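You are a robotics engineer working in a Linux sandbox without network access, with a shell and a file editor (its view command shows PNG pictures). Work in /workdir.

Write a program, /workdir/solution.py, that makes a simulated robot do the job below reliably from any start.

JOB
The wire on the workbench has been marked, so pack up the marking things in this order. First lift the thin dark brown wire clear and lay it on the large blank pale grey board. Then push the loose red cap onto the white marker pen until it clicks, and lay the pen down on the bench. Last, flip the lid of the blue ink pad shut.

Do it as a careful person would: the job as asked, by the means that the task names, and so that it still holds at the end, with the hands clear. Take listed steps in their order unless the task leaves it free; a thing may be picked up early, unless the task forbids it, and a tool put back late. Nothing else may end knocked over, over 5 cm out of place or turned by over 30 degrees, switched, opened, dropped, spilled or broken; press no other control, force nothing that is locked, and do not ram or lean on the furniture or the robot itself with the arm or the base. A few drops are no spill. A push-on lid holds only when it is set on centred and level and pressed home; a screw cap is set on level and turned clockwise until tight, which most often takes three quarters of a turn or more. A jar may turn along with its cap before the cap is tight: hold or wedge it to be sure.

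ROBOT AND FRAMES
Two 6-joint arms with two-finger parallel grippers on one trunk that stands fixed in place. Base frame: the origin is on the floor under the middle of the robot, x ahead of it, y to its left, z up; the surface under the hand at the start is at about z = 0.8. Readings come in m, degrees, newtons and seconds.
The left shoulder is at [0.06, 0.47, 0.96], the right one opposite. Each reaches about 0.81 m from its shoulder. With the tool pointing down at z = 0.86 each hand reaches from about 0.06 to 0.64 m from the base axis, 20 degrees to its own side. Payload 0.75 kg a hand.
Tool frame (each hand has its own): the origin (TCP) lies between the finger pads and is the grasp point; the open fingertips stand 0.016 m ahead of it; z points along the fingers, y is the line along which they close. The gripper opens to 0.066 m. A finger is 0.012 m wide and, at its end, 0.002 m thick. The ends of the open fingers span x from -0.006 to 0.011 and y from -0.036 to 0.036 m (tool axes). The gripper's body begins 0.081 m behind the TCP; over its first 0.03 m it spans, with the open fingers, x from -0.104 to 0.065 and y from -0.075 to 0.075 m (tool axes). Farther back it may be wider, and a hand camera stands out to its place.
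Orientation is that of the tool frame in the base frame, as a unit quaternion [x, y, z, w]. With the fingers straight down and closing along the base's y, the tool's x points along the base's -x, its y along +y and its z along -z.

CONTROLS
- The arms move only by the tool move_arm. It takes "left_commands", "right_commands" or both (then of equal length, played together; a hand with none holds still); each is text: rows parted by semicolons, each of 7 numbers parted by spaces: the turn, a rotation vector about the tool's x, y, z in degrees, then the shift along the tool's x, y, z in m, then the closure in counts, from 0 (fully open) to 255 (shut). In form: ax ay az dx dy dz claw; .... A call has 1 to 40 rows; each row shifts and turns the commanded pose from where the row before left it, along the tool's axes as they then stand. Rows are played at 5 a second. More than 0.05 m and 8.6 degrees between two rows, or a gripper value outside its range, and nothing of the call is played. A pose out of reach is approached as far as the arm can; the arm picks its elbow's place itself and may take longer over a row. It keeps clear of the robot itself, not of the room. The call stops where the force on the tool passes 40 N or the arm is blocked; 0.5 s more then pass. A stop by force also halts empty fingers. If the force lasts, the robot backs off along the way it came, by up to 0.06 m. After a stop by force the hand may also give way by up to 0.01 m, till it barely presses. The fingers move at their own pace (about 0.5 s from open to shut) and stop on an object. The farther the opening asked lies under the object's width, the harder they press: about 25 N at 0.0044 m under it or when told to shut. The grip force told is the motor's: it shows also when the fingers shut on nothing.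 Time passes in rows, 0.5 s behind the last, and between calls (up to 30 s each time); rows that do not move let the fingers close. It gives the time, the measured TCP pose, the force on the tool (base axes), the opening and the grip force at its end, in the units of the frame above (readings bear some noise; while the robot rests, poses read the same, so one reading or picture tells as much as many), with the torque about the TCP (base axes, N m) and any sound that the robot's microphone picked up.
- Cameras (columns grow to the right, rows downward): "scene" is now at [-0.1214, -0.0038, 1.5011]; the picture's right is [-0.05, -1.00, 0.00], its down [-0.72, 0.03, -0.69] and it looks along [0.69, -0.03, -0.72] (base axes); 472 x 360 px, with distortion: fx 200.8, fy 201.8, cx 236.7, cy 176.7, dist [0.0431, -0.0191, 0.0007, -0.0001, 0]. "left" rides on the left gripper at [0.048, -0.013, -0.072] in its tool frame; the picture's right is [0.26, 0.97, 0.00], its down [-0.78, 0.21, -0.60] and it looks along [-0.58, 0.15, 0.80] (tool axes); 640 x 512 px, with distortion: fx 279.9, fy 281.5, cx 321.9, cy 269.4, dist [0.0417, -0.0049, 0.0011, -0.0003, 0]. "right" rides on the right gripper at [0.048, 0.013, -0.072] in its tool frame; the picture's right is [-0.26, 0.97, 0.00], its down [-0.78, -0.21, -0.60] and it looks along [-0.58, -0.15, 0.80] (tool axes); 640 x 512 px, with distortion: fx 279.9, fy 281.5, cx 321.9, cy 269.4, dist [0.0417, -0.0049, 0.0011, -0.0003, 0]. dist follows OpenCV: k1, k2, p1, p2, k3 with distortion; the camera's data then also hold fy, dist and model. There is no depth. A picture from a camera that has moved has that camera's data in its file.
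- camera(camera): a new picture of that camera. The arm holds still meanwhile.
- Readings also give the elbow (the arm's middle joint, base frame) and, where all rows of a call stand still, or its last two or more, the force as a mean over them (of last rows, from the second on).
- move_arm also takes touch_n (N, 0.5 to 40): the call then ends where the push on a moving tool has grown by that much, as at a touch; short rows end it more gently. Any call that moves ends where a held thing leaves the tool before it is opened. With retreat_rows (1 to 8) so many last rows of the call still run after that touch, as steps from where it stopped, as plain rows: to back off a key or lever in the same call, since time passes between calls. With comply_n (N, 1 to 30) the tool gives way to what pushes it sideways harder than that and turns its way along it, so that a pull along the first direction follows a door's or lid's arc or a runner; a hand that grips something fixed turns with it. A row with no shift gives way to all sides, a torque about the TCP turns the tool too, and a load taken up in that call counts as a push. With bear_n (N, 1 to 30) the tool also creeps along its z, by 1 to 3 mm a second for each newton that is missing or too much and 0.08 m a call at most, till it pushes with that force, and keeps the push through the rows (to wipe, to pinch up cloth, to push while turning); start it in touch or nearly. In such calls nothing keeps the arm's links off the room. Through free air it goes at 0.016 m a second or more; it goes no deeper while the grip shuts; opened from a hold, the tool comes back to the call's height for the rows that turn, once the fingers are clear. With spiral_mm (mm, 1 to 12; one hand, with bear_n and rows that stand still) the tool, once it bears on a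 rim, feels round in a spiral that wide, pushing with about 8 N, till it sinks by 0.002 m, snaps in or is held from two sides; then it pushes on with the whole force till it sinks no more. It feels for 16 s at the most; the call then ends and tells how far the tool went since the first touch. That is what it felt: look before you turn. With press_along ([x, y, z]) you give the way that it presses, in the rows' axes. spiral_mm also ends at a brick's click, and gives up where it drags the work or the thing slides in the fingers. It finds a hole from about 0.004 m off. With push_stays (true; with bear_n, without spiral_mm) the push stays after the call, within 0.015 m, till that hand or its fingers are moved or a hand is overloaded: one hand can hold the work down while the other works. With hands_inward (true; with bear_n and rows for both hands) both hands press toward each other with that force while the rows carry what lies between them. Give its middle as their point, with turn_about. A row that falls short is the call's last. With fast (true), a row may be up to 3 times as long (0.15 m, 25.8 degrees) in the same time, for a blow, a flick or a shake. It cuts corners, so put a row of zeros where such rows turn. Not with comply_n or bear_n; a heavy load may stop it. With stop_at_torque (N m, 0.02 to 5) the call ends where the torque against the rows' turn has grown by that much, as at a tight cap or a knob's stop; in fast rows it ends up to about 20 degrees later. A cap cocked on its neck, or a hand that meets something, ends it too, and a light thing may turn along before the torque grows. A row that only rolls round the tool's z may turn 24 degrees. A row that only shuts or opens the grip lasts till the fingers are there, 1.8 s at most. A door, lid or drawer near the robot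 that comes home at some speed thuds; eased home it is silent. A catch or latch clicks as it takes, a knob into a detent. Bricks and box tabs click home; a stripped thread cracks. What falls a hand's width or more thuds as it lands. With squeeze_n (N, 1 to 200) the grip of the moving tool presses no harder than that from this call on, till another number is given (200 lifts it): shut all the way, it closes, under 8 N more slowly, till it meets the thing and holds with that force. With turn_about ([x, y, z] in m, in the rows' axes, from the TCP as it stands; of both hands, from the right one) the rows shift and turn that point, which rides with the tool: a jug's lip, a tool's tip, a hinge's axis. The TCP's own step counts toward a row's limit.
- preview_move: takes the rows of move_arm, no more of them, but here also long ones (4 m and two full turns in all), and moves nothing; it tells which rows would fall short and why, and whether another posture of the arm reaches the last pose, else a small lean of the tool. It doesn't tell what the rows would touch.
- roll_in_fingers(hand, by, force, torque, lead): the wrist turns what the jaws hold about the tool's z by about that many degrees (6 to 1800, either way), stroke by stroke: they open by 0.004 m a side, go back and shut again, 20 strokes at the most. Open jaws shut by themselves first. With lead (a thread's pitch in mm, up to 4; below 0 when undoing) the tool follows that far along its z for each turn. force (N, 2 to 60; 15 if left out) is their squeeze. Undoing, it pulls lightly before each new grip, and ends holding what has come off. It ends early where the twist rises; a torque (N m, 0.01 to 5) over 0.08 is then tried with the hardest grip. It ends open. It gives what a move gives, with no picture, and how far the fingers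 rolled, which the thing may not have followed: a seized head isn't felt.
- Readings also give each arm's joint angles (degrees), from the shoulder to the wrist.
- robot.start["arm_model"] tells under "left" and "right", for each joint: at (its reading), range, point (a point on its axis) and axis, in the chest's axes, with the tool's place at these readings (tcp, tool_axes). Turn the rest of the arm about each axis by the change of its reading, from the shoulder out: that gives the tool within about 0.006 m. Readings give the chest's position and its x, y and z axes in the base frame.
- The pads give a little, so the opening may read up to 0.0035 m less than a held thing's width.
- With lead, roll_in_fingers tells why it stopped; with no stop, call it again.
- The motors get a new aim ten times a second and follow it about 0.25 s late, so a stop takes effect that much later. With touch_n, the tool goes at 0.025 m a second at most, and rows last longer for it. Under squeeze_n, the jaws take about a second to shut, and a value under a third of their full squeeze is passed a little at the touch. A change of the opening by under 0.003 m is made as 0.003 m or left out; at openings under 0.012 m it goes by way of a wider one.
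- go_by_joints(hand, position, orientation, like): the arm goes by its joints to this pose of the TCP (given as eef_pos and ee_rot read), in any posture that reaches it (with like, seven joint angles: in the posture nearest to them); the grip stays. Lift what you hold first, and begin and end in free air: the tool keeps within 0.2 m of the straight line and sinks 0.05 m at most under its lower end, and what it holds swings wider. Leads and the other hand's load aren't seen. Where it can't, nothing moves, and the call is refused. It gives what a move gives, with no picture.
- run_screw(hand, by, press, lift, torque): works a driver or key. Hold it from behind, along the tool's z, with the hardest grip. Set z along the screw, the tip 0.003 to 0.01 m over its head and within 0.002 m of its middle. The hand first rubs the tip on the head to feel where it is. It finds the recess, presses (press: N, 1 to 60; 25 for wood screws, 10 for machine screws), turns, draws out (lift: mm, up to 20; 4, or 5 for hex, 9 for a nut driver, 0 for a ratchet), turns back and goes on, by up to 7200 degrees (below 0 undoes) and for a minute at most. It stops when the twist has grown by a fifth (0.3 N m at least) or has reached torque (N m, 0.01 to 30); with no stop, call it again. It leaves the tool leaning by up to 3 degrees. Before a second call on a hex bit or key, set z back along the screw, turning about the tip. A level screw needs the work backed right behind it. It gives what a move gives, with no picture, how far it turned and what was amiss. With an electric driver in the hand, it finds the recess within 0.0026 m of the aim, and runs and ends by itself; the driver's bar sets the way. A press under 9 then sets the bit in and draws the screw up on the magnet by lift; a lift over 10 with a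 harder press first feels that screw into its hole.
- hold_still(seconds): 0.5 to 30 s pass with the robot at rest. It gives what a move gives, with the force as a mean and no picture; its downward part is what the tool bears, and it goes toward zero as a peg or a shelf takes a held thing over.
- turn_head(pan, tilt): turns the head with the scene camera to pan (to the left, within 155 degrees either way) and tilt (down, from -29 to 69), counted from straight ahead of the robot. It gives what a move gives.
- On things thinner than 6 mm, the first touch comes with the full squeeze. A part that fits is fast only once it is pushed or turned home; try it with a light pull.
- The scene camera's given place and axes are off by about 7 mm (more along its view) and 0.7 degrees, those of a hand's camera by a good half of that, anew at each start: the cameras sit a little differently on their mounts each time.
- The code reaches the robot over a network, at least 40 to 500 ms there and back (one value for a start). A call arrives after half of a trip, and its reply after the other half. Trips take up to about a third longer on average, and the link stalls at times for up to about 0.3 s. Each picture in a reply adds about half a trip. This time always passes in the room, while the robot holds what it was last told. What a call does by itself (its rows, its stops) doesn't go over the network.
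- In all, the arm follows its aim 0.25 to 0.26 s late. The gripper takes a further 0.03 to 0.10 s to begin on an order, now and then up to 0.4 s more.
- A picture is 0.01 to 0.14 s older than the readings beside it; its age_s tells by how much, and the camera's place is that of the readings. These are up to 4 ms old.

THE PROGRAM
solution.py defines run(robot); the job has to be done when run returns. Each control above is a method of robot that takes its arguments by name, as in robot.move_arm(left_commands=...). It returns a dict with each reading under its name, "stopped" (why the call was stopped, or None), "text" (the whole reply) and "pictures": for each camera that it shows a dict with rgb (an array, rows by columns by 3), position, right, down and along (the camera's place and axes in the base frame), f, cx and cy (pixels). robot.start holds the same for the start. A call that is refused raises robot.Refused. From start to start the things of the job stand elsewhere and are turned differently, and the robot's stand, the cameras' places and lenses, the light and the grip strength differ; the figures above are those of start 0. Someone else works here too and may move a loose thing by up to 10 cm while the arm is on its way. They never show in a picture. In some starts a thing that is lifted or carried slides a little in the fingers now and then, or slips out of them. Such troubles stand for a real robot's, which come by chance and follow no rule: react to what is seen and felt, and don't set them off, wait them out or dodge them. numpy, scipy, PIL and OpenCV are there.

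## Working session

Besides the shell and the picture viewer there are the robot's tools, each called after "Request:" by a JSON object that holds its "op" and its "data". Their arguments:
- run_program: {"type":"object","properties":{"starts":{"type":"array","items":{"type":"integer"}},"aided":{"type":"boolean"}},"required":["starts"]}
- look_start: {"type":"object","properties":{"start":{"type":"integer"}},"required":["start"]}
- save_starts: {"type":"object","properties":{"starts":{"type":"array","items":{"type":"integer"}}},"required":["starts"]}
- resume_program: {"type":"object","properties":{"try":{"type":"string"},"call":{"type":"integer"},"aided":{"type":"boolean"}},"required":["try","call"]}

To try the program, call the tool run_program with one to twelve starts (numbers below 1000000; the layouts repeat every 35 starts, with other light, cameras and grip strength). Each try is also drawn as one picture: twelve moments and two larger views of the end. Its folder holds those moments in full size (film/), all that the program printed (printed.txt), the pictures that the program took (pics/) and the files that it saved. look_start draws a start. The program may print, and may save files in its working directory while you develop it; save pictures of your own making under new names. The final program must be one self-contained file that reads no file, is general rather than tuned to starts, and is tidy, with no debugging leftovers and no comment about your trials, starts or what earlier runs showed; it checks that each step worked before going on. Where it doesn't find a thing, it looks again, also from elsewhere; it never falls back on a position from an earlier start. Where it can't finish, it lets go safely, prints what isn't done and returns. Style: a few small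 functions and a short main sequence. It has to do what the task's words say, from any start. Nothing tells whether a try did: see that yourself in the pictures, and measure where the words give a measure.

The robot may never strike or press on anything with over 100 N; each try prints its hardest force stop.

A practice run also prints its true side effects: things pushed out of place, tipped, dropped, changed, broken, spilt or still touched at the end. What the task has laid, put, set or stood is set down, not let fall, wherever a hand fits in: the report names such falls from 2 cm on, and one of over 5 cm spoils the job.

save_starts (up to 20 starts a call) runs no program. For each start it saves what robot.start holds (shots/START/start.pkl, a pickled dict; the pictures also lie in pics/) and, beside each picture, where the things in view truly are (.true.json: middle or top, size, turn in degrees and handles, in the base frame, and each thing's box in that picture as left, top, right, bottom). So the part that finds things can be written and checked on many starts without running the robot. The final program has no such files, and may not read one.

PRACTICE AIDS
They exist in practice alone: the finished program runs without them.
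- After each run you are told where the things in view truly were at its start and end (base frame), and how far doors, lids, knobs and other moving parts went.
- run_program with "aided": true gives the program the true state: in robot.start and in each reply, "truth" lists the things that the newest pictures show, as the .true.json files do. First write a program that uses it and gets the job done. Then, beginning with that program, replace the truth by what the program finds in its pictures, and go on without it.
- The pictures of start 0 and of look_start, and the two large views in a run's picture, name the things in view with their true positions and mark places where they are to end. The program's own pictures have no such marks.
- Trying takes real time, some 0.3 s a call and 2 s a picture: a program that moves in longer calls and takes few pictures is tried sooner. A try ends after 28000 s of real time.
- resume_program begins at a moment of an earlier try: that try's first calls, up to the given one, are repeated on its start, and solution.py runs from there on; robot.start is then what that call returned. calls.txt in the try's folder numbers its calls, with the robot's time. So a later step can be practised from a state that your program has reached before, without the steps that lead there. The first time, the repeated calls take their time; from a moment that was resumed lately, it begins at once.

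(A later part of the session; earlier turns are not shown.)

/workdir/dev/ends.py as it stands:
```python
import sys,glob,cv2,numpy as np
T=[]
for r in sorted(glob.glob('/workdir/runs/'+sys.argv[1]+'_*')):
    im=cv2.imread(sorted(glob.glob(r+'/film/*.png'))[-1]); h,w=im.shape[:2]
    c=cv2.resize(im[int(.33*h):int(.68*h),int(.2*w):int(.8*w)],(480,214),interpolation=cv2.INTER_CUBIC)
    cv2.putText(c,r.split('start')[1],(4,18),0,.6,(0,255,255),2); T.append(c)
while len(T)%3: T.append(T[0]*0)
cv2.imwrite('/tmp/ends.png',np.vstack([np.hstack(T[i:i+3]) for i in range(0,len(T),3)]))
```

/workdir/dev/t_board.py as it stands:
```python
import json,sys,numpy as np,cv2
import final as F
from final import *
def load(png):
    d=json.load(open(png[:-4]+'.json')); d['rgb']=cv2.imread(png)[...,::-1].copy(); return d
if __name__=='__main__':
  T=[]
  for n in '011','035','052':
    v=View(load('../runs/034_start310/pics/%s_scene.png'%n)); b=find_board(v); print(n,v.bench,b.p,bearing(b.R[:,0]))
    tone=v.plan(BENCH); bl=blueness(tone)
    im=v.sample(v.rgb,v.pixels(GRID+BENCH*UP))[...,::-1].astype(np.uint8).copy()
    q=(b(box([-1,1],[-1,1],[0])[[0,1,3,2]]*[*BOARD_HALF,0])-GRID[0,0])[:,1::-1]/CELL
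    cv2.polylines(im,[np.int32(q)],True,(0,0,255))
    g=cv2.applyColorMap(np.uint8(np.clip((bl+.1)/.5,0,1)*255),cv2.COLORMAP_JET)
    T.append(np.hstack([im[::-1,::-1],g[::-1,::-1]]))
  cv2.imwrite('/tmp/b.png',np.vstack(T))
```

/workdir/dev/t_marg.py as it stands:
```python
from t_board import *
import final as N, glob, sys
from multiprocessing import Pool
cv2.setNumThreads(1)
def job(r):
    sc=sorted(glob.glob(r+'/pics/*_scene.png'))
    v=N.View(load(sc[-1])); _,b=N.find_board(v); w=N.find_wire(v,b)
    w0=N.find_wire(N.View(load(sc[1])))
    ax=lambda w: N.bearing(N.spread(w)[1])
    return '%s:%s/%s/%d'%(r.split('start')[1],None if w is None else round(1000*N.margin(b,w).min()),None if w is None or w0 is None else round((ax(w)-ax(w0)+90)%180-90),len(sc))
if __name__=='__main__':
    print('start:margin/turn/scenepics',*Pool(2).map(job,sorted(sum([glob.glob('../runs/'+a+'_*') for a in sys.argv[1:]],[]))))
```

View /workdir/runs/058_start395/film.png

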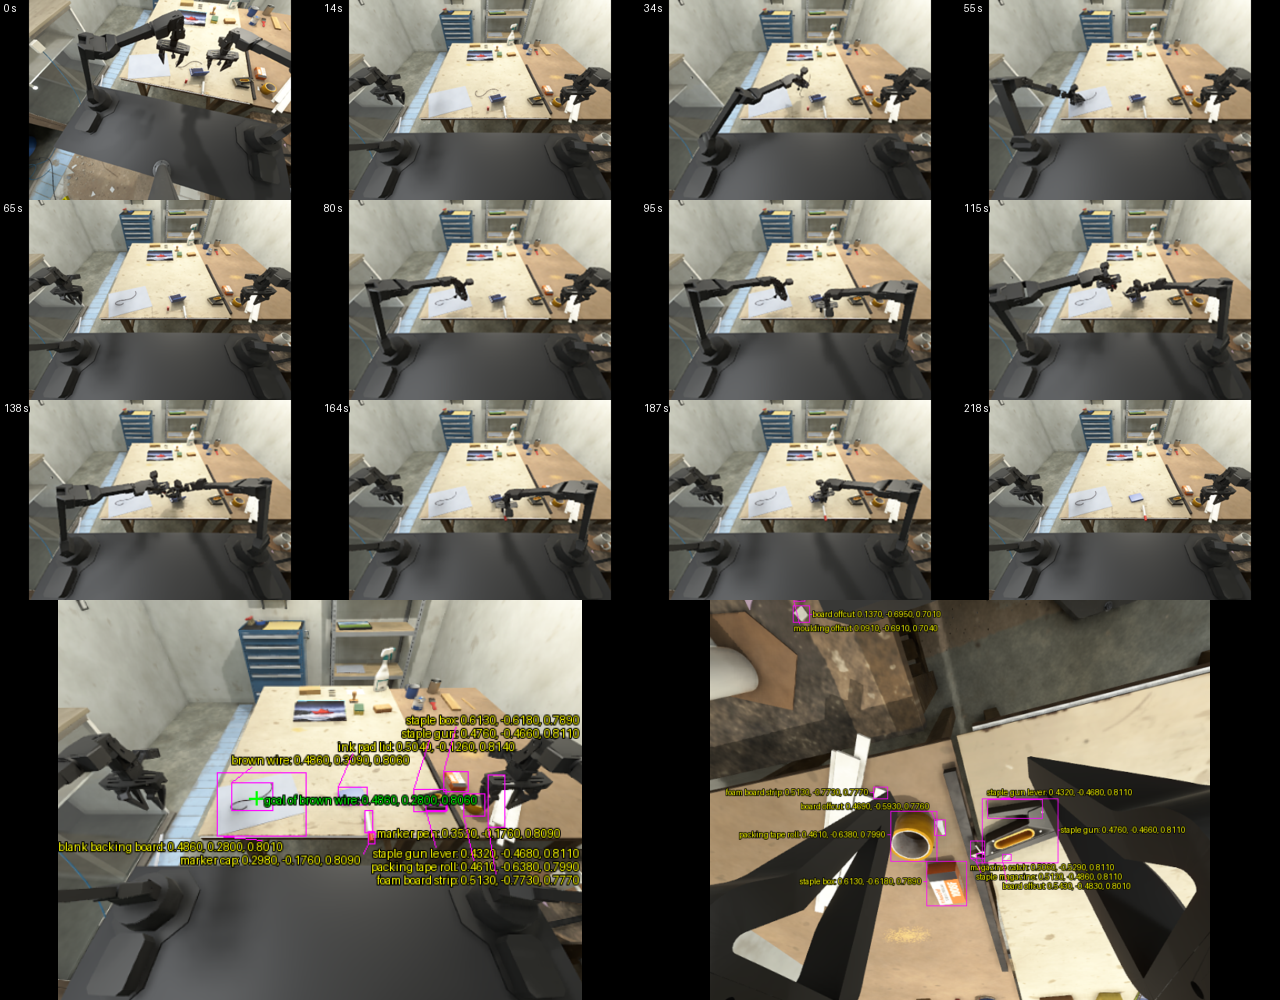

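Request:
{"op": "run_program", "data": {"starts": [396,397,398,399,400,401,402,403,404,405,406,407]}}

```text
start 396: the program ran to its end; ended at 263 s after 175 calls; force stops 0; side effects: none; picture: runs/059_start396/film.png
truly, at the start (base frame, m): brown wire middle [0.524, 0.018, 0.803]; blank backing board middle [0.582, 0.382, 0.801], turned 94.0 degrees; marker pen middle [0.299, -0.13, 0.809], turned -90.0 degrees; ink pad lid middle [0.547, -0.224, 0.84], turned to 110.1 degrees (shut 0.0, open 179.0); marker cap middle [0.33, 0.0, 0.82], turned -90.0 degrees; staple gun middle [0.426, -0.416, 0.811], turned -73.0 degrees; staple gun lever middle [0.382, -0.418, 0.811], turned to -0.0 degrees (shut 0.0, open 26.0); ink pad middle [0.571, -0.273, 0.807], turned 26.0 degrees
truly, at the end (base frame, m): brown wire middle [0.573, 0.384, 0.806]; blank backing board middle [0.571, 0.379, 0.801], turned 94.0 degrees; marker pen middle [0.325, -0.129, 0.809], turned -90.0 degrees; ink pad lid middle [0.57, -0.276, 0.814], turned to -0.0 degrees (shut 0.0, open 179.0); staple gun lever middle [0.382, -0.418, 0.811], turned to -0.0 degrees (shut 0.0, open 26.0); packing tape roll middle [0.411, -0.588, 0.799], turned -90.0 degrees; staple gun middle [0.426, -0.416, 0.811], turned -73.0 degrees; magazine catch middle [0.456, -0.479, 0.811], turned to -0.0 degrees (shut 0.0, open 28.0); board offcut middle [0.419, -0.543, 0.776], turned -90.0 degrees; staple magazine middle [0.462, -0.436, 0.811], slid to 0.0003 (shut 0.0, open 0.09); board offcut middle [0.493, -0.433, 0.801], turned -90.0 degrees; staple box middle [0.563, -0.568, 0.789], turned 179.0 degrees; foam board strip middle [0.463, -0.723, 0.777], turned -37.0 degrees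; foam board strip middle [0.422, -0.76, 0.782], turned -37.0 degrees; foam board strip middle [0.457, -0.739, 0.782], turned -37.0 degrees; foam board strip middle [0.443, -0.758, 0.777], turned -37.0 degrees
truly, parts that move: ink pad lid turns from 0 (shut) to 179 (open) degrees: 110.1 at the start, -0 to 110.1 on the way, -0 at the end; staple gun lever turns from 0 (shut) to 26 (open) degrees: -0 at the start, -0 to -0 on the way, -0 at the end; staple magazine slides from 0 (shut) to 90 (open) mm: 0.3 at the start, 0.3 to 0.3 on the way, 0.3 at the end; magazine catch turns from 0 (shut) to 28 (open) degrees: -0 at the start, -0 to -0 on the way, -0 at the end

start 397: the program ran to its end; ended at 229 s after 162 calls; force stops 0; side effects: none; picture: runs/059_start397/film.png
truly, at the start (base frame, m): brown wire middle [0.524, -0.032, 0.803]; blank backing board middle [0.417, 0.272, 0.801], turned -114.0 degrees; marker pen middle [0.299, -0.18, 0.809], turned -90.0 degrees; ink pad lid middle [0.558, -0.182, 0.84], turned to 110.1 degrees (shut 0.0, open 179.0); marker cap middle [0.33, -0.05, 0.82], turned -90.0 degrees; staple gun middle [0.426, -0.466, 0.811], turned -73.0 degrees; staple gun lever middle [0.382, -0.468, 0.811], turned to -0.0 degrees (shut 0.0, open 26.0); ink pad middle [0.532, -0.23, 0.807], turned -28.0 degrees; staple magazine middle [0.462, -0.486, 0.811], slid to 0.0003 (shut 0.0, open 0.09); magazine catch middle [0.456, -0.529, 0.811], turned to -0.0 degrees (shut 0.0, open 28.0); board offcut middle [0.419, -0.593, 0.776], turned -90.0 degrees; packing tape roll middle [0.411, -0.638, 0.799], turned -90.0 degrees; moulding chip middle [0.458, -0.625, 0.777], turned -90.0 degrees
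truly, at the end (base frame, m): brown wire middle [0.414, 0.285, 0.806]; blank backing board middle [0.413, 0.273, 0.801], turned -114.0 degrees; marker pen middle [0.323, -0.18, 0.809], turned -90.0 degrees; ink pad lid middle [0.524, -0.237, 0.814], turned to -0.0 degrees (shut 0.0, open 179.0); staple gun lever middle [0.382, -0.468, 0.811], turned to -0.0 degrees (shut 0.0, open 26.0); staple gun middle [0.426, -0.466, 0.811], turned -73.0 degrees; magazine catch middle [0.456, -0.529, 0.811], turned to -0.0 degrees (shut 0.0, open 28.0); staple magazine middle [0.462, -0.486, 0.811], slid to 0.0003 (shut 0.0, open 0.09); packing tape roll middle [0.411, -0.638, 0.799], turned -90.0 degrees; board offcut middle [0.419, -0.593, 0.776], turned -90.0 degrees; board offcut middle [0.493, -0.483, 0.801], turned -90.0 degrees; staple box middle [0.563, -0.618, 0.789], turned 179.0 degrees; marker cap middle [0.269, -0.18, 0.809], turned 90.0 degrees; foam board strip middle [0.463, -0.773, 0.777], turned -37.0 degrees; foam board strip middle [0.457, -0.789, 0.782], turned -37.0 degrees; foam board strip middle [0.422, -0.81, 0.782], turned -37.0 degrees
truly, parts that move: ink pad lid turns from 0 (shut) to 179 (open) degrees: 110.1 at the start, -0 to 110.1 on the way, -0 at the end; staple gun lever turns from 0 (shut) to 26 (open) degrees: -0 at the start, -0 to -0 on the way, -0 at the end; staple magazine slides from 0 (shut) to 90 (open) mm: 0.3 at the start, 0.3 to 0.3 on the way, 0.3 at the end; magazine catch turns from 0 (shut) to 28 (open) degrees: -0 at the start, -0 to -0 on the way, -0 at the end

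start 398: the program ran to its end; ended at 269 s after 175 calls; force stops 0; side effects: none; picture: runs/059_start398/film.png
truly, at the start (base frame, m): brown wire middle [0.524, -0.032, 0.803]; blank backing board middle [0.415, 0.315, 0.801], turned 115.0 degrees; marker pen middle [0.299, -0.18, 0.809], turned -90.0 degrees; ink pad lid middle [0.631, -0.331, 0.84], turned to 110.1 degrees (shut 0.0, open 179.0); marker cap middle [0.33, -0.05, 0.82], turned -90.0 degrees; staple gun middle [0.426, -0.466, 0.811], turned -73.0 degrees; staple gun lever middle [0.382, -0.468, 0.811], turned to -0.0 degrees (shut 0.0, open 26.0); ink pad middle [0.58, -0.312, 0.807], turned -110.0 degrees; magazine catch middle [0.456, -0.529, 0.811], turned to -0.0 degrees (shut 0.0, open 28.0)
truly, at the end (base frame, m): brown wire middle [0.406, 0.324, 0.806]; blank backing board middle [0.414, 0.315, 0.801], turned 115.0 degrees; marker pen middle [0.328, -0.176, 0.809], turned -89.0 degrees; ink pad lid middle [0.57, -0.312, 0.814], turned to -0.0 degrees (shut 0.0, open 179.0); staple gun lever middle [0.382, -0.468, 0.811], turned to -0.0 degrees (shut 0.0, open 26.0); staple gun middle [0.426, -0.466, 0.811], turned -73.0 degrees; magazine catch middle [0.456, -0.529, 0.811], turned to -0.0 degrees (shut 0.0, open 28.0); staple magazine middle [0.462, -0.486, 0.811], slid to 0.0003 (shut 0.0, open 0.09); packing tape roll middle [0.411, -0.638, 0.799], turned -90.0 degrees; board offcut middle [0.419, -0.593, 0.776], turned -90.0 degrees; board offcut middle [0.493, -0.483, 0.801], turned -90.0 degrees; marker cap middle [0.274, -0.177, 0.809], turned 91.0 degrees; staple box middle [0.563, -0.618, 0.789], turned 179.0 degrees; ink pad middle [0.57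, -0.312, 0.807], turned -113.0 degrees; foam board strip middle [0.463, -0.773, 0.777], turned -37.0 degrees; foam board strip middle [0.457, -0.789, 0.782], turned -37.0 degrees
truly, parts that move: ink pad lid turns from 0 (shut) to 179 (open) degrees: 110.1 at the start, -0 to 110.1 on the way, -0 at the end; staple gun lever turns from 0 (shut) to 26 (open) degrees: -0 at the start, -0 to -0 on the way, -0 at the end; magazine catch turns from 0 (shut) to 28 (open) degrees: -0 at the start, -0 to -0 on the way, -0 at the end; staple magazine slides from 0 (shut) to 90 (open) mm: 0.3 at the start, 0.3 to 0.3 on the way, 0.3 at the end

start 399: the program ran to its end; ended at 218 s after 177 calls; force stops 0; side effects: none; picture: runs/059_start399/film.png
truly, at the start (base frame, m): brown wire middle [0.524, -0.082, 0.803]; blank backing board middle [0.612, 0.223, 0.801], turned -18.0 degrees; marker pen middle [0.299, -0.23, 0.809], turned -90.0 degrees; ink pad lid middle [0.575, -0.337, 0.84], turned to 110.1 degrees (shut 0.0, open 179.0); marker cap middle [0.33, -0.1, 0.82], turned -90.0 degrees; ink pad middle [0.521, -0.337, 0.807], turned -90.0 degrees; staple gun middle [0.426, -0.516, 0.811], turned -73.0 degrees; staple gun lever middle [0.382, -0.518, 0.811], turned to -0.0 degrees (shut 0.0, open 26.0); staple magazine middle [0.462, -0.536, 0.811], slid to 0.0003 (shut 0.0, open 0.09); magazine catch middle [0.456, -0.579, 0.811], turned to -0.0 degrees (shut 0.0, open 28.0)
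truly, at the end (base frame, m): brown wire middle [0.576, 0.216, 0.806]; blank backing board middle [0.611, 0.223, 0.801], turned -18.0 degrees; marker pen middle [0.324, -0.231, 0.809], turned -90.0 degrees; ink pad lid middle [0.513, -0.339, 0.814], turned to -0.0 degrees (shut 0.0, open 179.0); staple gun lever middle [0.382, -0.518, 0.811], turned to -0.0 degrees (shut 0.0, open 26.0); staple gun middle [0.426, -0.516, 0.811], turned -73.0 degrees; staple magazine middle [0.462, -0.536, 0.811], slid to 0.0003 (shut 0.0, open 0.09); magazine catch middle [0.456, -0.579, 0.811], turned to -0.0 degrees (shut 0.0, open 28.0); board offcut middle [0.493, -0.533, 0.801], turned -90.0 degrees; board offcut middle [0.419, -0.643, 0.776], turned -90.0 degrees; packing tape roll middle [0.411, -0.688, 0.799], turned -90.0 degrees; marker cap middle [0.27, -0.23, 0.809], turned 90.0 degrees; moulding chip middle [0.458, -0.675, 0.777], turned -90.0 degrees; ink pad middle [0.513, -0.339, 0.807], turned -91.0 degrees; staple box middle [0.563, -0.668, 0.789], turned 179.0 degrees; foam board strip middle [0.463, -0.823, 0.777], turned -37.0 degrees
truly, parts that move: ink pad lid turns from 0 (shut) to 179 (open) degrees: 110.1 at the start, -0 to 110.1 on the way, -0 at the end; staple gun lever turns from 0 (shut) to 26 (open) degrees: -0 at the start, -0 to -0 on the way, -0 at the end; staple magazine slides from 0 (shut) to 90 (open) mm: 0.3 at the start, 0.3 to 0.3 on the way, 0.3 at the end; magazine catch turns from 0 (shut) to 28 (open) degrees: -0 at the start, -0 to -0 on the way, -0 at the end

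start 400: the program ran to its end; ended at 230 s after 169 calls; force stops 0; side effects: none; picture: runs/059_start400/film.png
truly, at the start (base frame, m): brown wire middle [0.524, 0.018, 0.803]; blank backing board middle [0.444, 0.322, 0.801], turned -143.0 degrees; marker pen middle [0.299, -0.13, 0.809], turned -90.0 degrees; ink pad lid middle [0.39, -0.104, 0.84], turned to 110.1 degrees (shut 0.0, open 179.0); marker cap middle [0.33, 0.0, 0.82], turned -90.0 degrees; ink pad middle [0.444, -0.104, 0.807], turned 90.0 degrees; staple gun middle [0.426, -0.416, 0.811], turned -73.0 degrees; staple gun lever middle [0.382, -0.418, 0.811], turned to -0.0 degrees (shut 0.0, open 26.0); staple magazine middle [0.462, -0.436, 0.811], slid to 0.0003 (shut 0.0, open 0.09); magazine catch middle [0.456, -0.479, 0.811], turned to -0.0 degrees (shut 0.0, open 28.0)
truly, at the end (base frame, m): brown wire middle [0.431, 0.315, 0.806]; blank backing board middle [0.435, 0.33, 0.801], turned -144.0 degrees; marker pen middle [0.314, -0.15, 0.809], turned -106.0 degrees; ink pad lid middle [0.445, -0.105, 0.814], turned to -0.0 degrees (shut 0.0, open 179.0); staple gun lever middle [0.382, -0.418, 0.811], turned to -0.0 degrees (shut 0.0, open 26.0); packing tape roll middle [0.411, -0.588, 0.799], turned -90.0 degrees; staple gun middle [0.426, -0.416, 0.811], turned -73.0 degrees; magazine catch middle [0.456, -0.479, 0.811], turned to -0.0 degrees (shut 0.0, open 28.0); board offcut middle [0.419, -0.543, 0.776], turned -90.0 degrees; staple magazine middle [0.462, -0.436, 0.811], slid to 0.0003 (shut 0.0, open 0.09); board offcut middle [0.493, -0.433, 0.801], turned -90.0 degrees; staple box middle [0.563, -0.568, 0.789], turned 179.0 degrees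; foam board strip middle [0.463, -0.723, 0.777], turned -37.0 degrees; foam board strip middle [0.422, -0.76, 0.782], turned -37.0 degrees; foam board strip middle [0.457, -0.739, 0.782], turned -37.0 degrees; foam board strip middle [0.443, -0.758, 0.777], turned -37.0 degrees
truly, parts that move: ink pad lid turns from 0 (shut) to 179 (open) degrees: 110.1 at the start, -0 to 110.1 on the way, -0 at the end; staple gun lever turns from 0 (shut) to 26 (open) degrees: -0 at the start, -0 to -0 on the way, -0 at the end; staple magazine slides from 0 (shut) to 90 (open) mm: 0.3 at the start, 0.3 to 0.3 on the way, 0.3 at the end; magazine catch turns from 0 (shut) to 28 (open) degrees: -0 at the start, -0 to -0 on the way, -0 at the end

start 401: the program ran to its end; ended at 249 s after 171 calls; force stops 0; side effects: none; picture: runs/059_start401/film.png
truly, at the start (base frame, m): brown wire middle [0.524, -0.032, 0.803]; blank backing board middle [0.418, 0.343, 0.801], turned -1.0 degrees; marker pen middle [0.299, -0.18, 0.809], turned -90.0 degrees; ink pad lid middle [0.359, -0.336, 0.84], turned to 110.1 degrees (shut 0.0, open 179.0); marker cap middle [0.33, -0.05, 0.82], turned -90.0 degrees; ink pad middle [0.402, -0.302, 0.807], turned 129.0 degrees; staple gun lever middle [0.382, -0.468, 0.811], turned to -0.0 degrees (shut 0.0, open 26.0); staple gun middle [0.426, -0.466, 0.811], turned -73.0 degrees; magazine catch middle [0.456, -0.529, 0.811], turned to -0.0 degrees (shut 0.0, open 28.0); board offcut middle [0.419, -0.593, 0.776], turned -90.0 degrees; packing tape roll middle [0.411, -0.638, 0.799], turned -90.0 degrees; moulding chip middle [0.458, -0.625, 0.777], turned -90.0 degrees
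truly, at the end (base frame, m): brown wire middle [0.413, 0.347, 0.806]; blank backing board middle [0.418, 0.343, 0.801], turned -1.0 degrees; marker pen middle [0.326, -0.195, 0.809], turned 91.0 degrees; ink pad lid middle [0.402, -0.303, 0.814], turned to -0.0 degrees (shut 0.0, open 179.0); staple gun lever middle [0.382, -0.468, 0.811], turned to -0.0 degrees (shut 0.0, open 26.0); staple gun middle [0.426, -0.466, 0.811], turned -73.0 degrees; magazine catch middle [0.456, -0.529, 0.811], turned to -0.0 degrees (shut 0.0, open 28.0); staple magazine middle [0.462, -0.486, 0.811], slid to 0.0003 (shut 0.0, open 0.09); packing tape roll middle [0.411, -0.638, 0.799], turned -90.0 degrees; board offcut middle [0.419, -0.593, 0.776], turned -90.0 degrees; board offcut middle [0.493, -0.483, 0.801], turned -90.0 degrees; ink pad middle [0.402, -0.303, 0.807], turned 129.0 degrees; marker cap middle [0.272, -0.195, 0.809], turned -89.0 degrees; staple box middle [0.563, -0.618, 0.789], turned 179.0 degrees; foam board strip middle [0.463, -0.773, 0.777], turned -37.0 degrees; foam board strip middle [0.457, -0.789, 0.782], turned -37.0 degrees
truly, parts that move: ink pad lid turns from 0 (shut) to 179 (open) degrees: 110.1 at the start, -0 to 110.1 on the way, -0 at the end; staple gun lever turns from 0 (shut) to 26 (open) degrees: -0 at the start, -0 to -0 on the way, -0 at the end; magazine catch turns from 0 (shut) to 28 (open) degrees: -0 at the start, -0 to -0 on the way, -0 at the end; staple magazine slides from 0 (shut) to 90 (open) mm: 0.3 at the start, 0.3 to 0.3 on the way, 0.3 at the end

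start 402: the program ran to its end; ended at 237 s after 193 calls; force stops 0; side effects: none; picture: runs/059_start402/film.png
truly, at the start (base frame, m): brown wire middle [0.524, -0.082, 0.803]; blank backing board middle [0.592, 0.222, 0.801], turned 24.0 degrees; marker pen middle [0.299, -0.23, 0.809], turned -90.0 degrees; ink pad lid middle [0.519, -0.288, 0.84], turned to 110.1 degrees (shut 0.0, open 179.0); marker cap middle [0.33, -0.1, 0.82], turned -90.0 degrees; ink pad middle [0.561, -0.323, 0.807], turned 50.0 degrees; staple gun middle [0.426, -0.516, 0.811], turned -73.0 degrees; staple gun lever middle [0.382, -0.518, 0.811], turned to -0.0 degrees (shut 0.0, open 26.0); staple magazine middle [0.462, -0.536, 0.811], slid to 0.0003 (shut 0.0, open 0.09); board offcut middle [0.493, -0.533, 0.801], turned -90.0 degrees; magazine catch middle [0.456, -0.579, 0.811], turned to -0.0 degrees (shut 0.0, open 28.0); board offcut middle [0.419, -0.643, 0.776], turned -90.0 degrees; packing tape roll middle [0.411, -0.688, 0.799], turned -90.0 degrees; moulding chip middle [0.458, -0.675, 0.777], turned -90.0 degrees
truly, at the end (base frame, m): brown wire middle [0.589, 0.212, 0.806]; blank backing board middle [0.591, 0.222, 0.801], turned 24.0 degrees; marker pen middle [0.322, -0.231, 0.809], turned -90.0 degrees; ink pad lid middle [0.561, -0.325, 0.814], turned to -0.0 degrees (shut 0.0, open 179.0); staple gun lever middle [0.382, -0.518, 0.811], turned to -0.0 degrees (shut 0.0, open 26.0); staple gun middle [0.426, -0.516, 0.811], turned -73.0 degrees; staple magazine middle [0.462, -0.536, 0.811], slid to 0.0003 (shut 0.0, open 0.09); magazine catch middle [0.456, -0.579, 0.811], turned to -0.0 degrees (shut 0.0, open 28.0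); board offcut middle [0.493, -0.533, 0.801], turned -90.0 degrees; board offcut middle [0.419, -0.643, 0.776], turned -90.0 degrees; packing tape roll middle [0.411, -0.688, 0.799], turned -90.0 degrees; marker cap middle [0.268, -0.231, 0.809], turned 90.0 degrees; ink pad middle [0.561, -0.325, 0.807], turned 51.0 degrees; staple box middle [0.563, -0.668, 0.789], turned 179.0 degrees; foam board strip middle [0.463, -0.823, 0.777], turned -37.0 degrees; foam board strip middle [0.457, -0.839, 0.782], turned -37.0 degrees
truly, parts that move: ink pad lid turns from 0 (shut) to 179 (open) degrees: 110.1 at the start, -0 to 110.1 on the way, -0 at the end; staple gun lever turns from 0 (shut) to 26 (open) degrees: -0 at the start, -0 to -0 on the way, -0 at the end; staple magazine slides from 0 (shut) to 90 (open) mm: 0.3 at the start, 0.3 to 0.3 on the way, 0.3 at the end; magazine catch turns from 0 (shut) to 28 (open) degrees: -0 at the start, -0 to -0 on the way, -0 at the end

start 403: the program ran to its end; ended at 276 s after 179 calls; force stops 0; side effects: none; picture: runs/059_start403/film.png
truly, at the start (base frame, m): brown wire middle [0.524, -0.032, 0.803]; blank backing board middle [0.443, 0.27, 0.801], turned -113.0 degrees; marker pen middle [0.299, -0.18, 0.809], turned -90.0 degrees; ink pad lid middle [0.605, -0.3, 0.84], turned to 110.1 degrees (shut 0.0, open 179.0); marker cap middle [0.33, -0.05, 0.82], turned -90.0 degrees; staple gun middle [0.426, -0.466, 0.811], turned -73.0 degrees; staple gun lever middle [0.382, -0.468, 0.811], turned to -0.0 degrees (shut 0.0, open 26.0); magazine catch middle [0.456, -0.529, 0.811], turned to -0.0 degrees (shut 0.0, open 28.0); board offcut middle [0.493, -0.483, 0.801],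 turned -90.0 degrees; ink pad middle [0.576, -0.347, 0.807], turned -32.0 degrees; board offcut middle [0.419, -0.593, 0.776], turned -90.0 degrees; packing tape roll middle [0.411, -0.638, 0.799], turned -90.0 degrees; moulding chip middle [0.458, -0.625, 0.777], turned -90.0 degrees
truly, at the end (base frame, m): brown wire middle [0.461, 0.277, 0.806]; blank backing board middle [0.443, 0.27, 0.801], turned -113.0 degrees; marker pen middle [0.324, -0.176, 0.809], turned -90.0 degrees; ink pad lid middle [0.569, -0.352, 0.814], turned to -0.0 degrees (shut 0.0, open 179.0); staple gun lever middle [0.382, -0.468, 0.811], turned to -0.0 degrees (shut 0.0, open 26.0); staple gun middle [0.426, -0.466, 0.811], turned -73.0 degrees; magazine catch middle [0.456, -0.529, 0.811], turned to -0.0 degrees (shut 0.0, open 28.0); staple magazine middle [0.462, -0.486, 0.811], slid to 0.0003 (shut 0.0, open 0.09); packing tape roll middle [0.411, -0.638, 0.799], turned -90.0 degrees; board offcut middle [0.419, -0.593, 0.776], turned -90.0 degrees; board offcut middle [0.493, -0.483, 0.801], turned -90.0 degrees; marker cap middle [0.27, -0.176, 0.809], turned 90.0 degrees; staple box middle [0.563, -0.618, 0.789], turned 179.0 degrees; ink pad middle [0.569, -0.352, 0.807], turned -31.0 degrees; foam board strip middle [0.463, -0.773, 0.777], turned -37.0 degrees; foam board strip middle [0.457, -0.789, 0.782], turned -37.0 degrees
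truly, parts that move: ink pad lid turns from 0 (shut) to 179 (open) degrees: 110.1 at the start, -0 to 110.1 on the way, -0 at the end; staple gun lever turns from 0 (shut) to 26 (open) degrees: -0 at the start, -0 to -0 on the way, -0 at the end; magazine catch turns from 0 (shut) to 28 (open) degrees: -0 at the start, -0 to -0 on the way, -0 at the end; staple magazine slides from 0 (shut) to 90 (open) mm: 0.3 at the start, 0.3 to 0.3 on the way, 0.3 at the end

start 404: the program ran to its end; ended at 206 s after 167 calls; force stops 0; side effects: none; picture: runs/059_start404/film.png
truly, at the start (base frame, m): brown wire middle [0.524, -0.032, 0.803]; blank backing board middle [0.641, 0.237, 0.801], turned 46.0 degrees; marker pen middle [0.299, -0.18, 0.809], turned -90.0 degrees; ink pad lid middle [0.511, -0.232, 0.84], turned to 110.1 degrees (shut 0.0, open 179.0); marker cap middle [0.33, -0.05, 0.82], turned -90.0 degrees; staple gun middle [0.426, -0.466, 0.811], turned -73.0 degrees; staple gun lever middle [0.382, -0.468, 0.811], turned to -0.0 degrees (shut 0.0, open 26.0); ink pad middle [0.46, -0.252, 0.807], turned -69.0 degrees; board offcut middle [0.493, -0.483, 0.801], turned -90.0 degrees; magazine catch middle [0.456, -0.529, 0.811], turned to -0.0 degrees (shut 0.0, open 28.0); board offcut middle [0.419, -0.593, 0.776], turned -90.0 degrees; packing tape roll middle [0.411, -0.638, 0.799], turned -90.0 degrees; moulding chip middle [0.458, -0.625, 0.777], turned -90.0 degrees; staple box middle [0.563, -0.618, 0.789], turned 179.0 degrees; moulding length middle [0.665, -0.549, 0.782], turned -1.0 degrees
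truly, at the end (base frame, m): brown wire middle [0.624, 0.24, 0.806]; blank backing board middle [0.641, 0.237, 0.801], turned 46.0 degrees; marker pen middle [0.322, -0.176, 0.809], turned 90.0 degrees; ink pad lid middle [0.456, -0.254, 0.814], turned to -0.0 degrees (shut 0.0, open 179.0); staple gun lever middle [0.382, -0.468, 0.811], turned to -0.0 degrees (shut 0.0, open 26.0); staple gun middle [0.426, -0.466, 0.811], turned -73.0 degrees; magazine catch middle [0.456, -0.529, 0.811], turned to -0.0 degrees (shut 0.0, open 28.0); staple magazine middle [0.462, -0.486, 0.811], slid to 0.0003 (shut 0.0, open 0.09); packing tape roll middle [0.411, -0.638, 0.799], turned -90.0 degrees; board offcut middle [0.419, -0.593, 0.776], turned -90.0 degrees; board offcut middle [0.493, -0.483, 0.801], turned -90.0 degrees; ink pad middle [0.456, -0.254, 0.807], turned -68.0 degrees; staple box middle [0.563, -0.618, 0.789], turned 179.0 degrees; marker cap middle [0.268, -0.176, 0.809], turned 90.0 degrees; foam board strip middle [0.463, -0.773, 0.777], turned -37.0 degrees; foam board strip middle [0.457, -0.789, 0.782], turned -37.0 degrees
truly, parts that move: ink pad lid turns from 0 (shut) to 179 (open) degrees: 110.1 at the start, -0 to 110.1 on the way, -0 at the end; staple gun lever turns from 0 (shut) to 26 (open) degrees: -0 at the start, -0 to -0 on the way, -0 at the end; magazine catch turns from 0 (shut) to 28 (open) degrees: -0 at the start, -0 to -0 on the way, -0 at the end; staple magazine slides from 0 (shut) to 90 (open) mm: 0.3 at the start, 0.3 to 0.3 on the way, 0.3 at the end

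start 405: the program ran to its end; ended at 237 s after 156 calls; force stops 1, the hardest at 40 N; side effects: none; picture: runs/059_start405/film.png
truly, at the start (base frame, m): brown wire middle [0.524, -0.032, 0.803]; blank backing board middle [0.454, 0.231, 0.801], turned -64.0 degrees; marker pen middle [0.299, -0.18, 0.809], turned -90.0 degrees; ink pad lid middle [0.453, -0.266, 0.84], turned to 110.1 degrees (shut 0.0, open 179.0); staple gun middle [0.426, -0.466, 0.811], turned -73.0 degrees; staple gun lever middle [0.382, -0.468, 0.811], turned to -0.0 degrees (shut 0.0, open 26.0); marker cap middle [0.33, -0.05, 0.82], turned -90.0 degrees; ink pad middle [0.459, -0.212, 0.807], turned 174.0 degrees; board offcut middle [0.493, -0.483, 0.801], turned -90.0 degrees; magazine catch middle [0.456, -0.529, 0.811], turned to -0.0 degrees (shut 0.0, open 28.0); board offcut middle [0.419, -0.593, 0.776], turned -90.0 degrees; packing tape roll middle [0.411, -0.638, 0.799], turned -90.0 degrees; moulding chip middle [0.458, -0.625, 0.777], turned -90.0 degrees; staple box middle [0.563, -0.618, 0.789], turned 179.0 degrees; moulding length middle [0.665, -0.549, 0.782], turned -1.0 degrees
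truly, at the end (base frame, m): brown wire middle [0.463, 0.248, 0.806]; blank backing board middle [0.455, 0.231, 0.801], turned -64.0 degrees; marker pen middle [0.32, -0.177, 0.809], turned -90.0 degrees; ink pad lid middle [0.458, -0.211, 0.814], turned to -0.0 degrees (shut 0.0, open 179.0); staple gun lever middle [0.382, -0.468, 0.811], turned to -0.0 degrees (shut 0.0, open 26.0); staple gun middle [0.426, -0.466, 0.811], turned -73.0 degrees; magazine catch middle [0.456, -0.529, 0.811], turned to -0.0 degrees (shut 0.0, open 28.0); staple magazine middle [0.462, -0.486, 0.811], slid to 0.0003 (shut 0.0, open 0.09); packing tape roll middle [0.411, -0.638, 0.799], turned -90.0 degrees; board offcut middle [0.419, -0.593, 0.776], turned -90.0 degrees; board offcut middle [0.493, -0.483, 0.801], turned -90.0 degrees; staple box middle [0.563, -0.618, 0.789], turned 179.0 degrees; marker cap middle [0.266, -0.177, 0.809], turned 90.0 degrees; ink pad middle [0.458, -0.211, 0.807], turned 174.0 degrees; foam board strip middle [0.463, -0.773, 0.777], turned -37.0 degrees; foam board strip middle [0.457, -0.789, 0.782], turned -37.0 degrees
truly, parts that move: ink pad lid turns from 0 (shut) to 179 (open) degrees: 110.1 at the start, -0 to 110.1 on the way, -0 at the end; staple gun lever turns from 0 (shut) to 26 (open) degrees: -0 at the start, -0 to -0 on the way, -0 at the end; magazine catch turns from 0 (shut) to 28 (open) degrees: -0 at the start, -0 to -0 on the way, -0 at the end; staple magazine slides from 0 (shut) to 90 (open) mm: 0.3 at the start, 0.3 to 0.3 on the way, 0.3 at the end

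start 406: the program ran to its end; ended at 241 s after 164 calls; force stops 0; side effects: none; picture: runs/059_start406/film.png
truly, at the start (base frame, m): brown wire middle [0.574, -0.032, 0.803]; blank backing board middle [0.647, 0.27, 0.801], turned 155.0 degrees; marker pen middle [0.349, -0.18, 0.809], turned -90.0 degrees; ink pad lid middle [0.471, -0.27, 0.84], turned to 110.1 degrees (shut 0.0, open 179.0); marker cap middle [0.38, -0.05, 0.82], turned -90.0 degrees; ink pad middle [0.525, -0.258, 0.807], turned 103.0 degrees; staple gun lever middle [0.432, -0.468, 0.811], turned to -0.0 degrees (shut 0.0, open 26.0); staple gun middle [0.476, -0.466, 0.811], turned -73.0 degrees; board offcut middle [0.543, -0.483, 0.801], turned -90.0 degrees; board offcut middle [0.469, -0.593, 0.776], turned -90.0 degrees
truly, at the end (base frame, m): brown wire middle [0.64, 0.3, 0.806]; blank backing board middle [0.645, 0.27, 0.801], turned 155.0 degrees; marker pen middle [0.364, -0.174, 0.809], turned -90.0 degrees; ink pad lid middle [0.525, -0.258, 0.814], turned to -0.0 degrees (shut 0.0, open 179.0); staple gun lever middle [0.432, -0.468, 0.811], turned to -0.0 degrees (shut 0.0, open 26.0); staple gun middle [0.476, -0.466, 0.811], turned -73.0 degrees; magazine catch middle [0.506, -0.529, 0.811], turned to -0.0 degrees (shut 0.0, open 28.0); staple magazine middle [0.512, -0.486, 0.811], slid to 0.0003 (shut 0.0, open 0.09); packing tape roll middle [0.461, -0.638, 0.799], turned -90.0 degrees; board offcut middle [0.469, -0.593, 0.776], turned -90.0 degrees; board offcut middle [0.543, -0.483, 0.801], turned -90.0 degrees; marker cap middle [0.31, -0.174, 0.809], turned 90.0 degrees; board offcut middle [0.137, -0.695, 0.701], turned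 -90.0 degrees; ink pad middle [0.525, -0.258, 0.807], turned 102.0 degrees; staple box middle [0.613, -0.618, 0.789], turned 179.0 degrees; foam board strip middle [0.513, -0.773, 0.777], turned -37.0 degrees
truly, parts that move: ink pad lid turns from 0 (shut) to 179 (open) degrees: 110.1 at the start, -0 to 110.1 on the way, -0 at the end; staple gun lever turns from 0 (shut) to 26 (open) degrees: -0 at the start, -0 to -0 on the way, -0 at the end; staple magazine slides from 0 (shut) to 90 (open) mm: 0.3 at the start, 0.3 to 0.3 on the way, 0.3 at the end; magazine catch turns from 0 (shut) to 28 (open) degrees: -0 at the start, -0 to -0 on the way, -0 at the end

start 407: the program ran to its end; ended at 207 s after 160 calls; force stops 0; side effects: none; picture: runs/059_start407/film.png
truly, at the start (base frame, m): brown wire middle [0.524, -0.032, 0.803]; blank backing board middle [0.45, 0.297, 0.801], turned -154.0 degrees; marker pen middle [0.299, -0.18, 0.809], turned -90.0 degrees; ink pad lid middle [0.569, -0.294, 0.84], turned to 110.1 degrees (shut 0.0, open 179.0); marker cap middle [0.33, -0.05, 0.82], turned -90.0 degrees; staple gun middle [0.426, -0.466, 0.811], turned -73.0 degrees; staple gun lever middle [0.382, -0.468, 0.811], turned to -0.0 degrees (shut 0.0, open 26.0); staple magazine middle [0.462, -0.486, 0.811], slid to 0.0003 (shut 0.0, open 0.09); magazine catch middle [0.456, -0.529, 0.811], turned to -0.0 degrees (shut 0.0, open 28.0); ink pad middle [0.617, -0.321, 0.807], turned 61.0 degrees; board offcut middle [0.419, -0.593, 0.776], turned -90.0 degrees; packing tape roll middle [0.411, -0.638, 0.799], turned -90.0 degrees; moulding chip middle [0.458, -0.625, 0.777], turned -90.0 degrees; staple box middle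 [0.563, -0.618, 0.789], turned 179.0 degrees
truly, at the end (base frame, m): brown wire middle [0.436, 0.305, 0.806]; blank backing board middle [0.446, 0.305, 0.801], turned -154.0 degrees; marker pen middle [0.324, -0.176, 0.809], turned -90.0 degrees; ink pad lid middle [0.616, -0.322, 0.814], turned to -0.0 degrees (shut 0.0, open 179.0); staple gun lever middle [0.382, -0.468, 0.811], turned to -0.0 degrees (shut 0.0, open 26.0); staple gun middle [0.426, -0.466, 0.811], turned -73.0 degrees; magazine catch middle [0.456, -0.529, 0.811], turned to -0.0 degrees (shut 0.0, open 28.0); staple magazine middle [0.462, -0.486, 0.811], slid to 0.0003 (shut 0.0, open 0.09); packing tape roll middle [0.411, -0.638, 0.799], turned -90.0 degrees; board offcut middle [0.419, -0.593, 0.776], turned -90.0 degrees; board offcut middle [0.493, -0.483, 0.801], turned -90.0 degrees; staple box middle [0.563, -0.618, 0.789], turned 179.0 degrees; marker cap middle [0.27, -0.176, 0.809], turned 90.0 degrees; foam board strip middle [0.463, -0.773, 0.777], turned -37.0 degrees; foam board strip middle [0.457, -0.789, 0.782], turned -37.0 degrees; foam board strip middle [0.422, -0.81, 0.782], turned -37.0 degrees
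truly, parts that move: ink pad lid turns from 0 (shut) to 179 (open) degrees: 110.1 at the start, -0 to 110.1 on the way, -0 at the end; staple gun lever turns from 0 (shut) to 26 (open) degrees: -0 at the start, -0 to -0 on the way, -0 at the end; staple magazine slides from 0 (shut) to 90 (open) mm: 0.3 at the start, 0.3 to 0.3 on the way, 0.3 at the end; magazine catch turns from 0 (shut) to 28 (open) degrees: -0 at the start, -0 to -0 on the way, -0 at the end
```

```bash
cd /workdir; python3 dev/ends.py 059; (cd dev; python3 t_marg.py 059); cat runs/059_*/printed.txt | head; cat runs/059_start405/calls.txt | awk '{printf "%s ", $0; if (NR%4==0) print ""}'
```

```text
start:margin/turn/scenepics 396:40/19/10 397:58/-64/10 398:59/30/10 399:48/54/10 400:51/-44/10 401:38/-49/10 402:63/-77/10 403:62/-63/10 404:50/-70/10 405:35/36/10 406:64/42/10 407:53/-62/10
1 1.2 s turn_head 2 3.8 s go_by_joints 3 5.2 s go_by_joints 4 5.5 s camera 
5 7.7 s go_by_joints 6 9.7 s go_by_joints 7 10.0 s camera 8 12.2 s go_by_joints 
9 12.5 s camera 10 16.2 s move_arm 11 16.5 s camera 12 19.4 s go_by_joints 
13 20.6 s move_arm 14 20.9 s camera 15 23.3 s move_arm 16 24.4 s move_arm 
17 24.6 s camera 18 26.4 s move_arm 19 28.0 s move_arm 20 29.0 s move_arm 
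21 30.9 s move_arm 22 33.0 s move_arm 23 34.9 s move_arm 24 35.9 s move_arm 
25 37.1 s move_arm 26 40.7 s move_arm 27 44.2 s move_arm 28 44.4 s camera 
29 50.1 s move_arm 30 51.2 s move_arm 31 53.2 s move_arm 32 55.2 s move_arm 
33 57.2 s move_arm 34 59.2 s move_arm 35 61.2 s move_arm 36 62.2 s move_arm 
37 63.8 s move_arm 38 65.0 s move_arm 39 66.8 s move_arm 40 68.5 s move_arm 
41 70.6 s go_by_joints 42 70.8 s camera 43 73.7 s camera 44 75.3 s move_arm 
45 75.6 s camera 46 78.2 s go_by_joints 47 78.5 s camera 48 80.6 s move_arm 
49 80.9 s camera 50 82.8 s move_arm 51 84.4 s move_arm 52 85.8 s move_arm 
53 88.4 s move_arm 54 89.4 s move_arm 55 89.7 s camera 56 93.5 s go_by_joints 
57 94.5 s move_arm 58 94.8 s camera 59 97.9 s move_arm 60 98.2 s camera 
61 100.6 s move_arm 62 102.0 s move_arm 63 103.0 s move_arm 64 105.0 s move_arm 
65 107.0 s move_arm 66 109.0 s move_arm 67 111.0 s move_arm 68 112.0 s move_arm 
69 113.2 s move_arm 70 116.0 s move_arm 71 116.3 s camera 72 116.8 s camera 
73 120.4 s move_arm 74 121.8 s move_arm 75 124.5 s go_by_joints 76 125.7 s move_arm 
77 127.8 s go_by_joints 78 128.8 s move_arm 79 130.0 s move_arm 80 131.0 s move_arm 
81 131.3 s camera 82 131.8 s camera 83 134.7 s move_arm 84 134.9 s camera 
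85 135.4 s camera 86 137.5 s move_arm 87 138.5 s move_arm 88 139.5 s move_arm 
89 139.8 s camera 90 140.2 s camera 91 141.6 s move_arm 92 142.5 s move_arm 
93 142.8 s camera 94 143.3 s camera 95 144.8 s move_arm 96 146.0 s move_arm 
97 147.2 s move_arm 98 148.2 s move_arm 99 150.6 s move_arm 100 151.8 s move_arm 
101 154.2 s move_arm 102 156.5 s go_by_joints 103 156.8 s camera 104 157.4 s camera 
105 158.8 s move_arm 106 161.5 s go_by_joints 107 162.7 s move_arm 108 165.1 s move_arm 
109 166.1 s move_arm 110 167.1 s move_arm 111 169.1 s move_arm 112 171.1 s move_arm 
113 173.1 s move_arm 114 174.1 s move_arm 115 176.1 s move_arm 116 177.3 s move_arm 
117 179.7 s move_arm 118 180.8 s move_arm 119 181.1 s camera 120 183.3 s move_arm 
121 184.7 s move_arm 122 187.2 s go_by_joints 123 187.5 s camera 124 190.0 s go_by_joints 
125 190.3 s camera 126 192.3 s move_arm 127 193.3 s move_arm 128 193.6 s camera 
129 195.5 s move_arm 130 197.3 s move_arm 131 198.3 s move_arm 132 200.1 s move_arm 
133 202.1 s move_arm 134 203.3 s move_arm 135 204.3 s move_arm 136 205.4 s move_arm 
137 206.6 s move_arm 138 208.0 s move_arm 139 209.2 s move_arm 140 210.4 s move_arm 
141 211.8 s move_arm 142 213.2 s move_arm 143 214.6 s move_arm 144 216.0 s move_arm 
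145 217.3 s move_arm 146 219.3 s move_arm 147 221.3 s move_arm 148 223.3 s move_arm 
149 225.3 s move_arm 150 227.3 s move_arm 151 228.3 s move_arm 152 230.5 s move_arm 
153 232.3 s move_arm 154 233.7 s move_arm 155 233.9 s camera 156 236.9 s go_by_joints 
```

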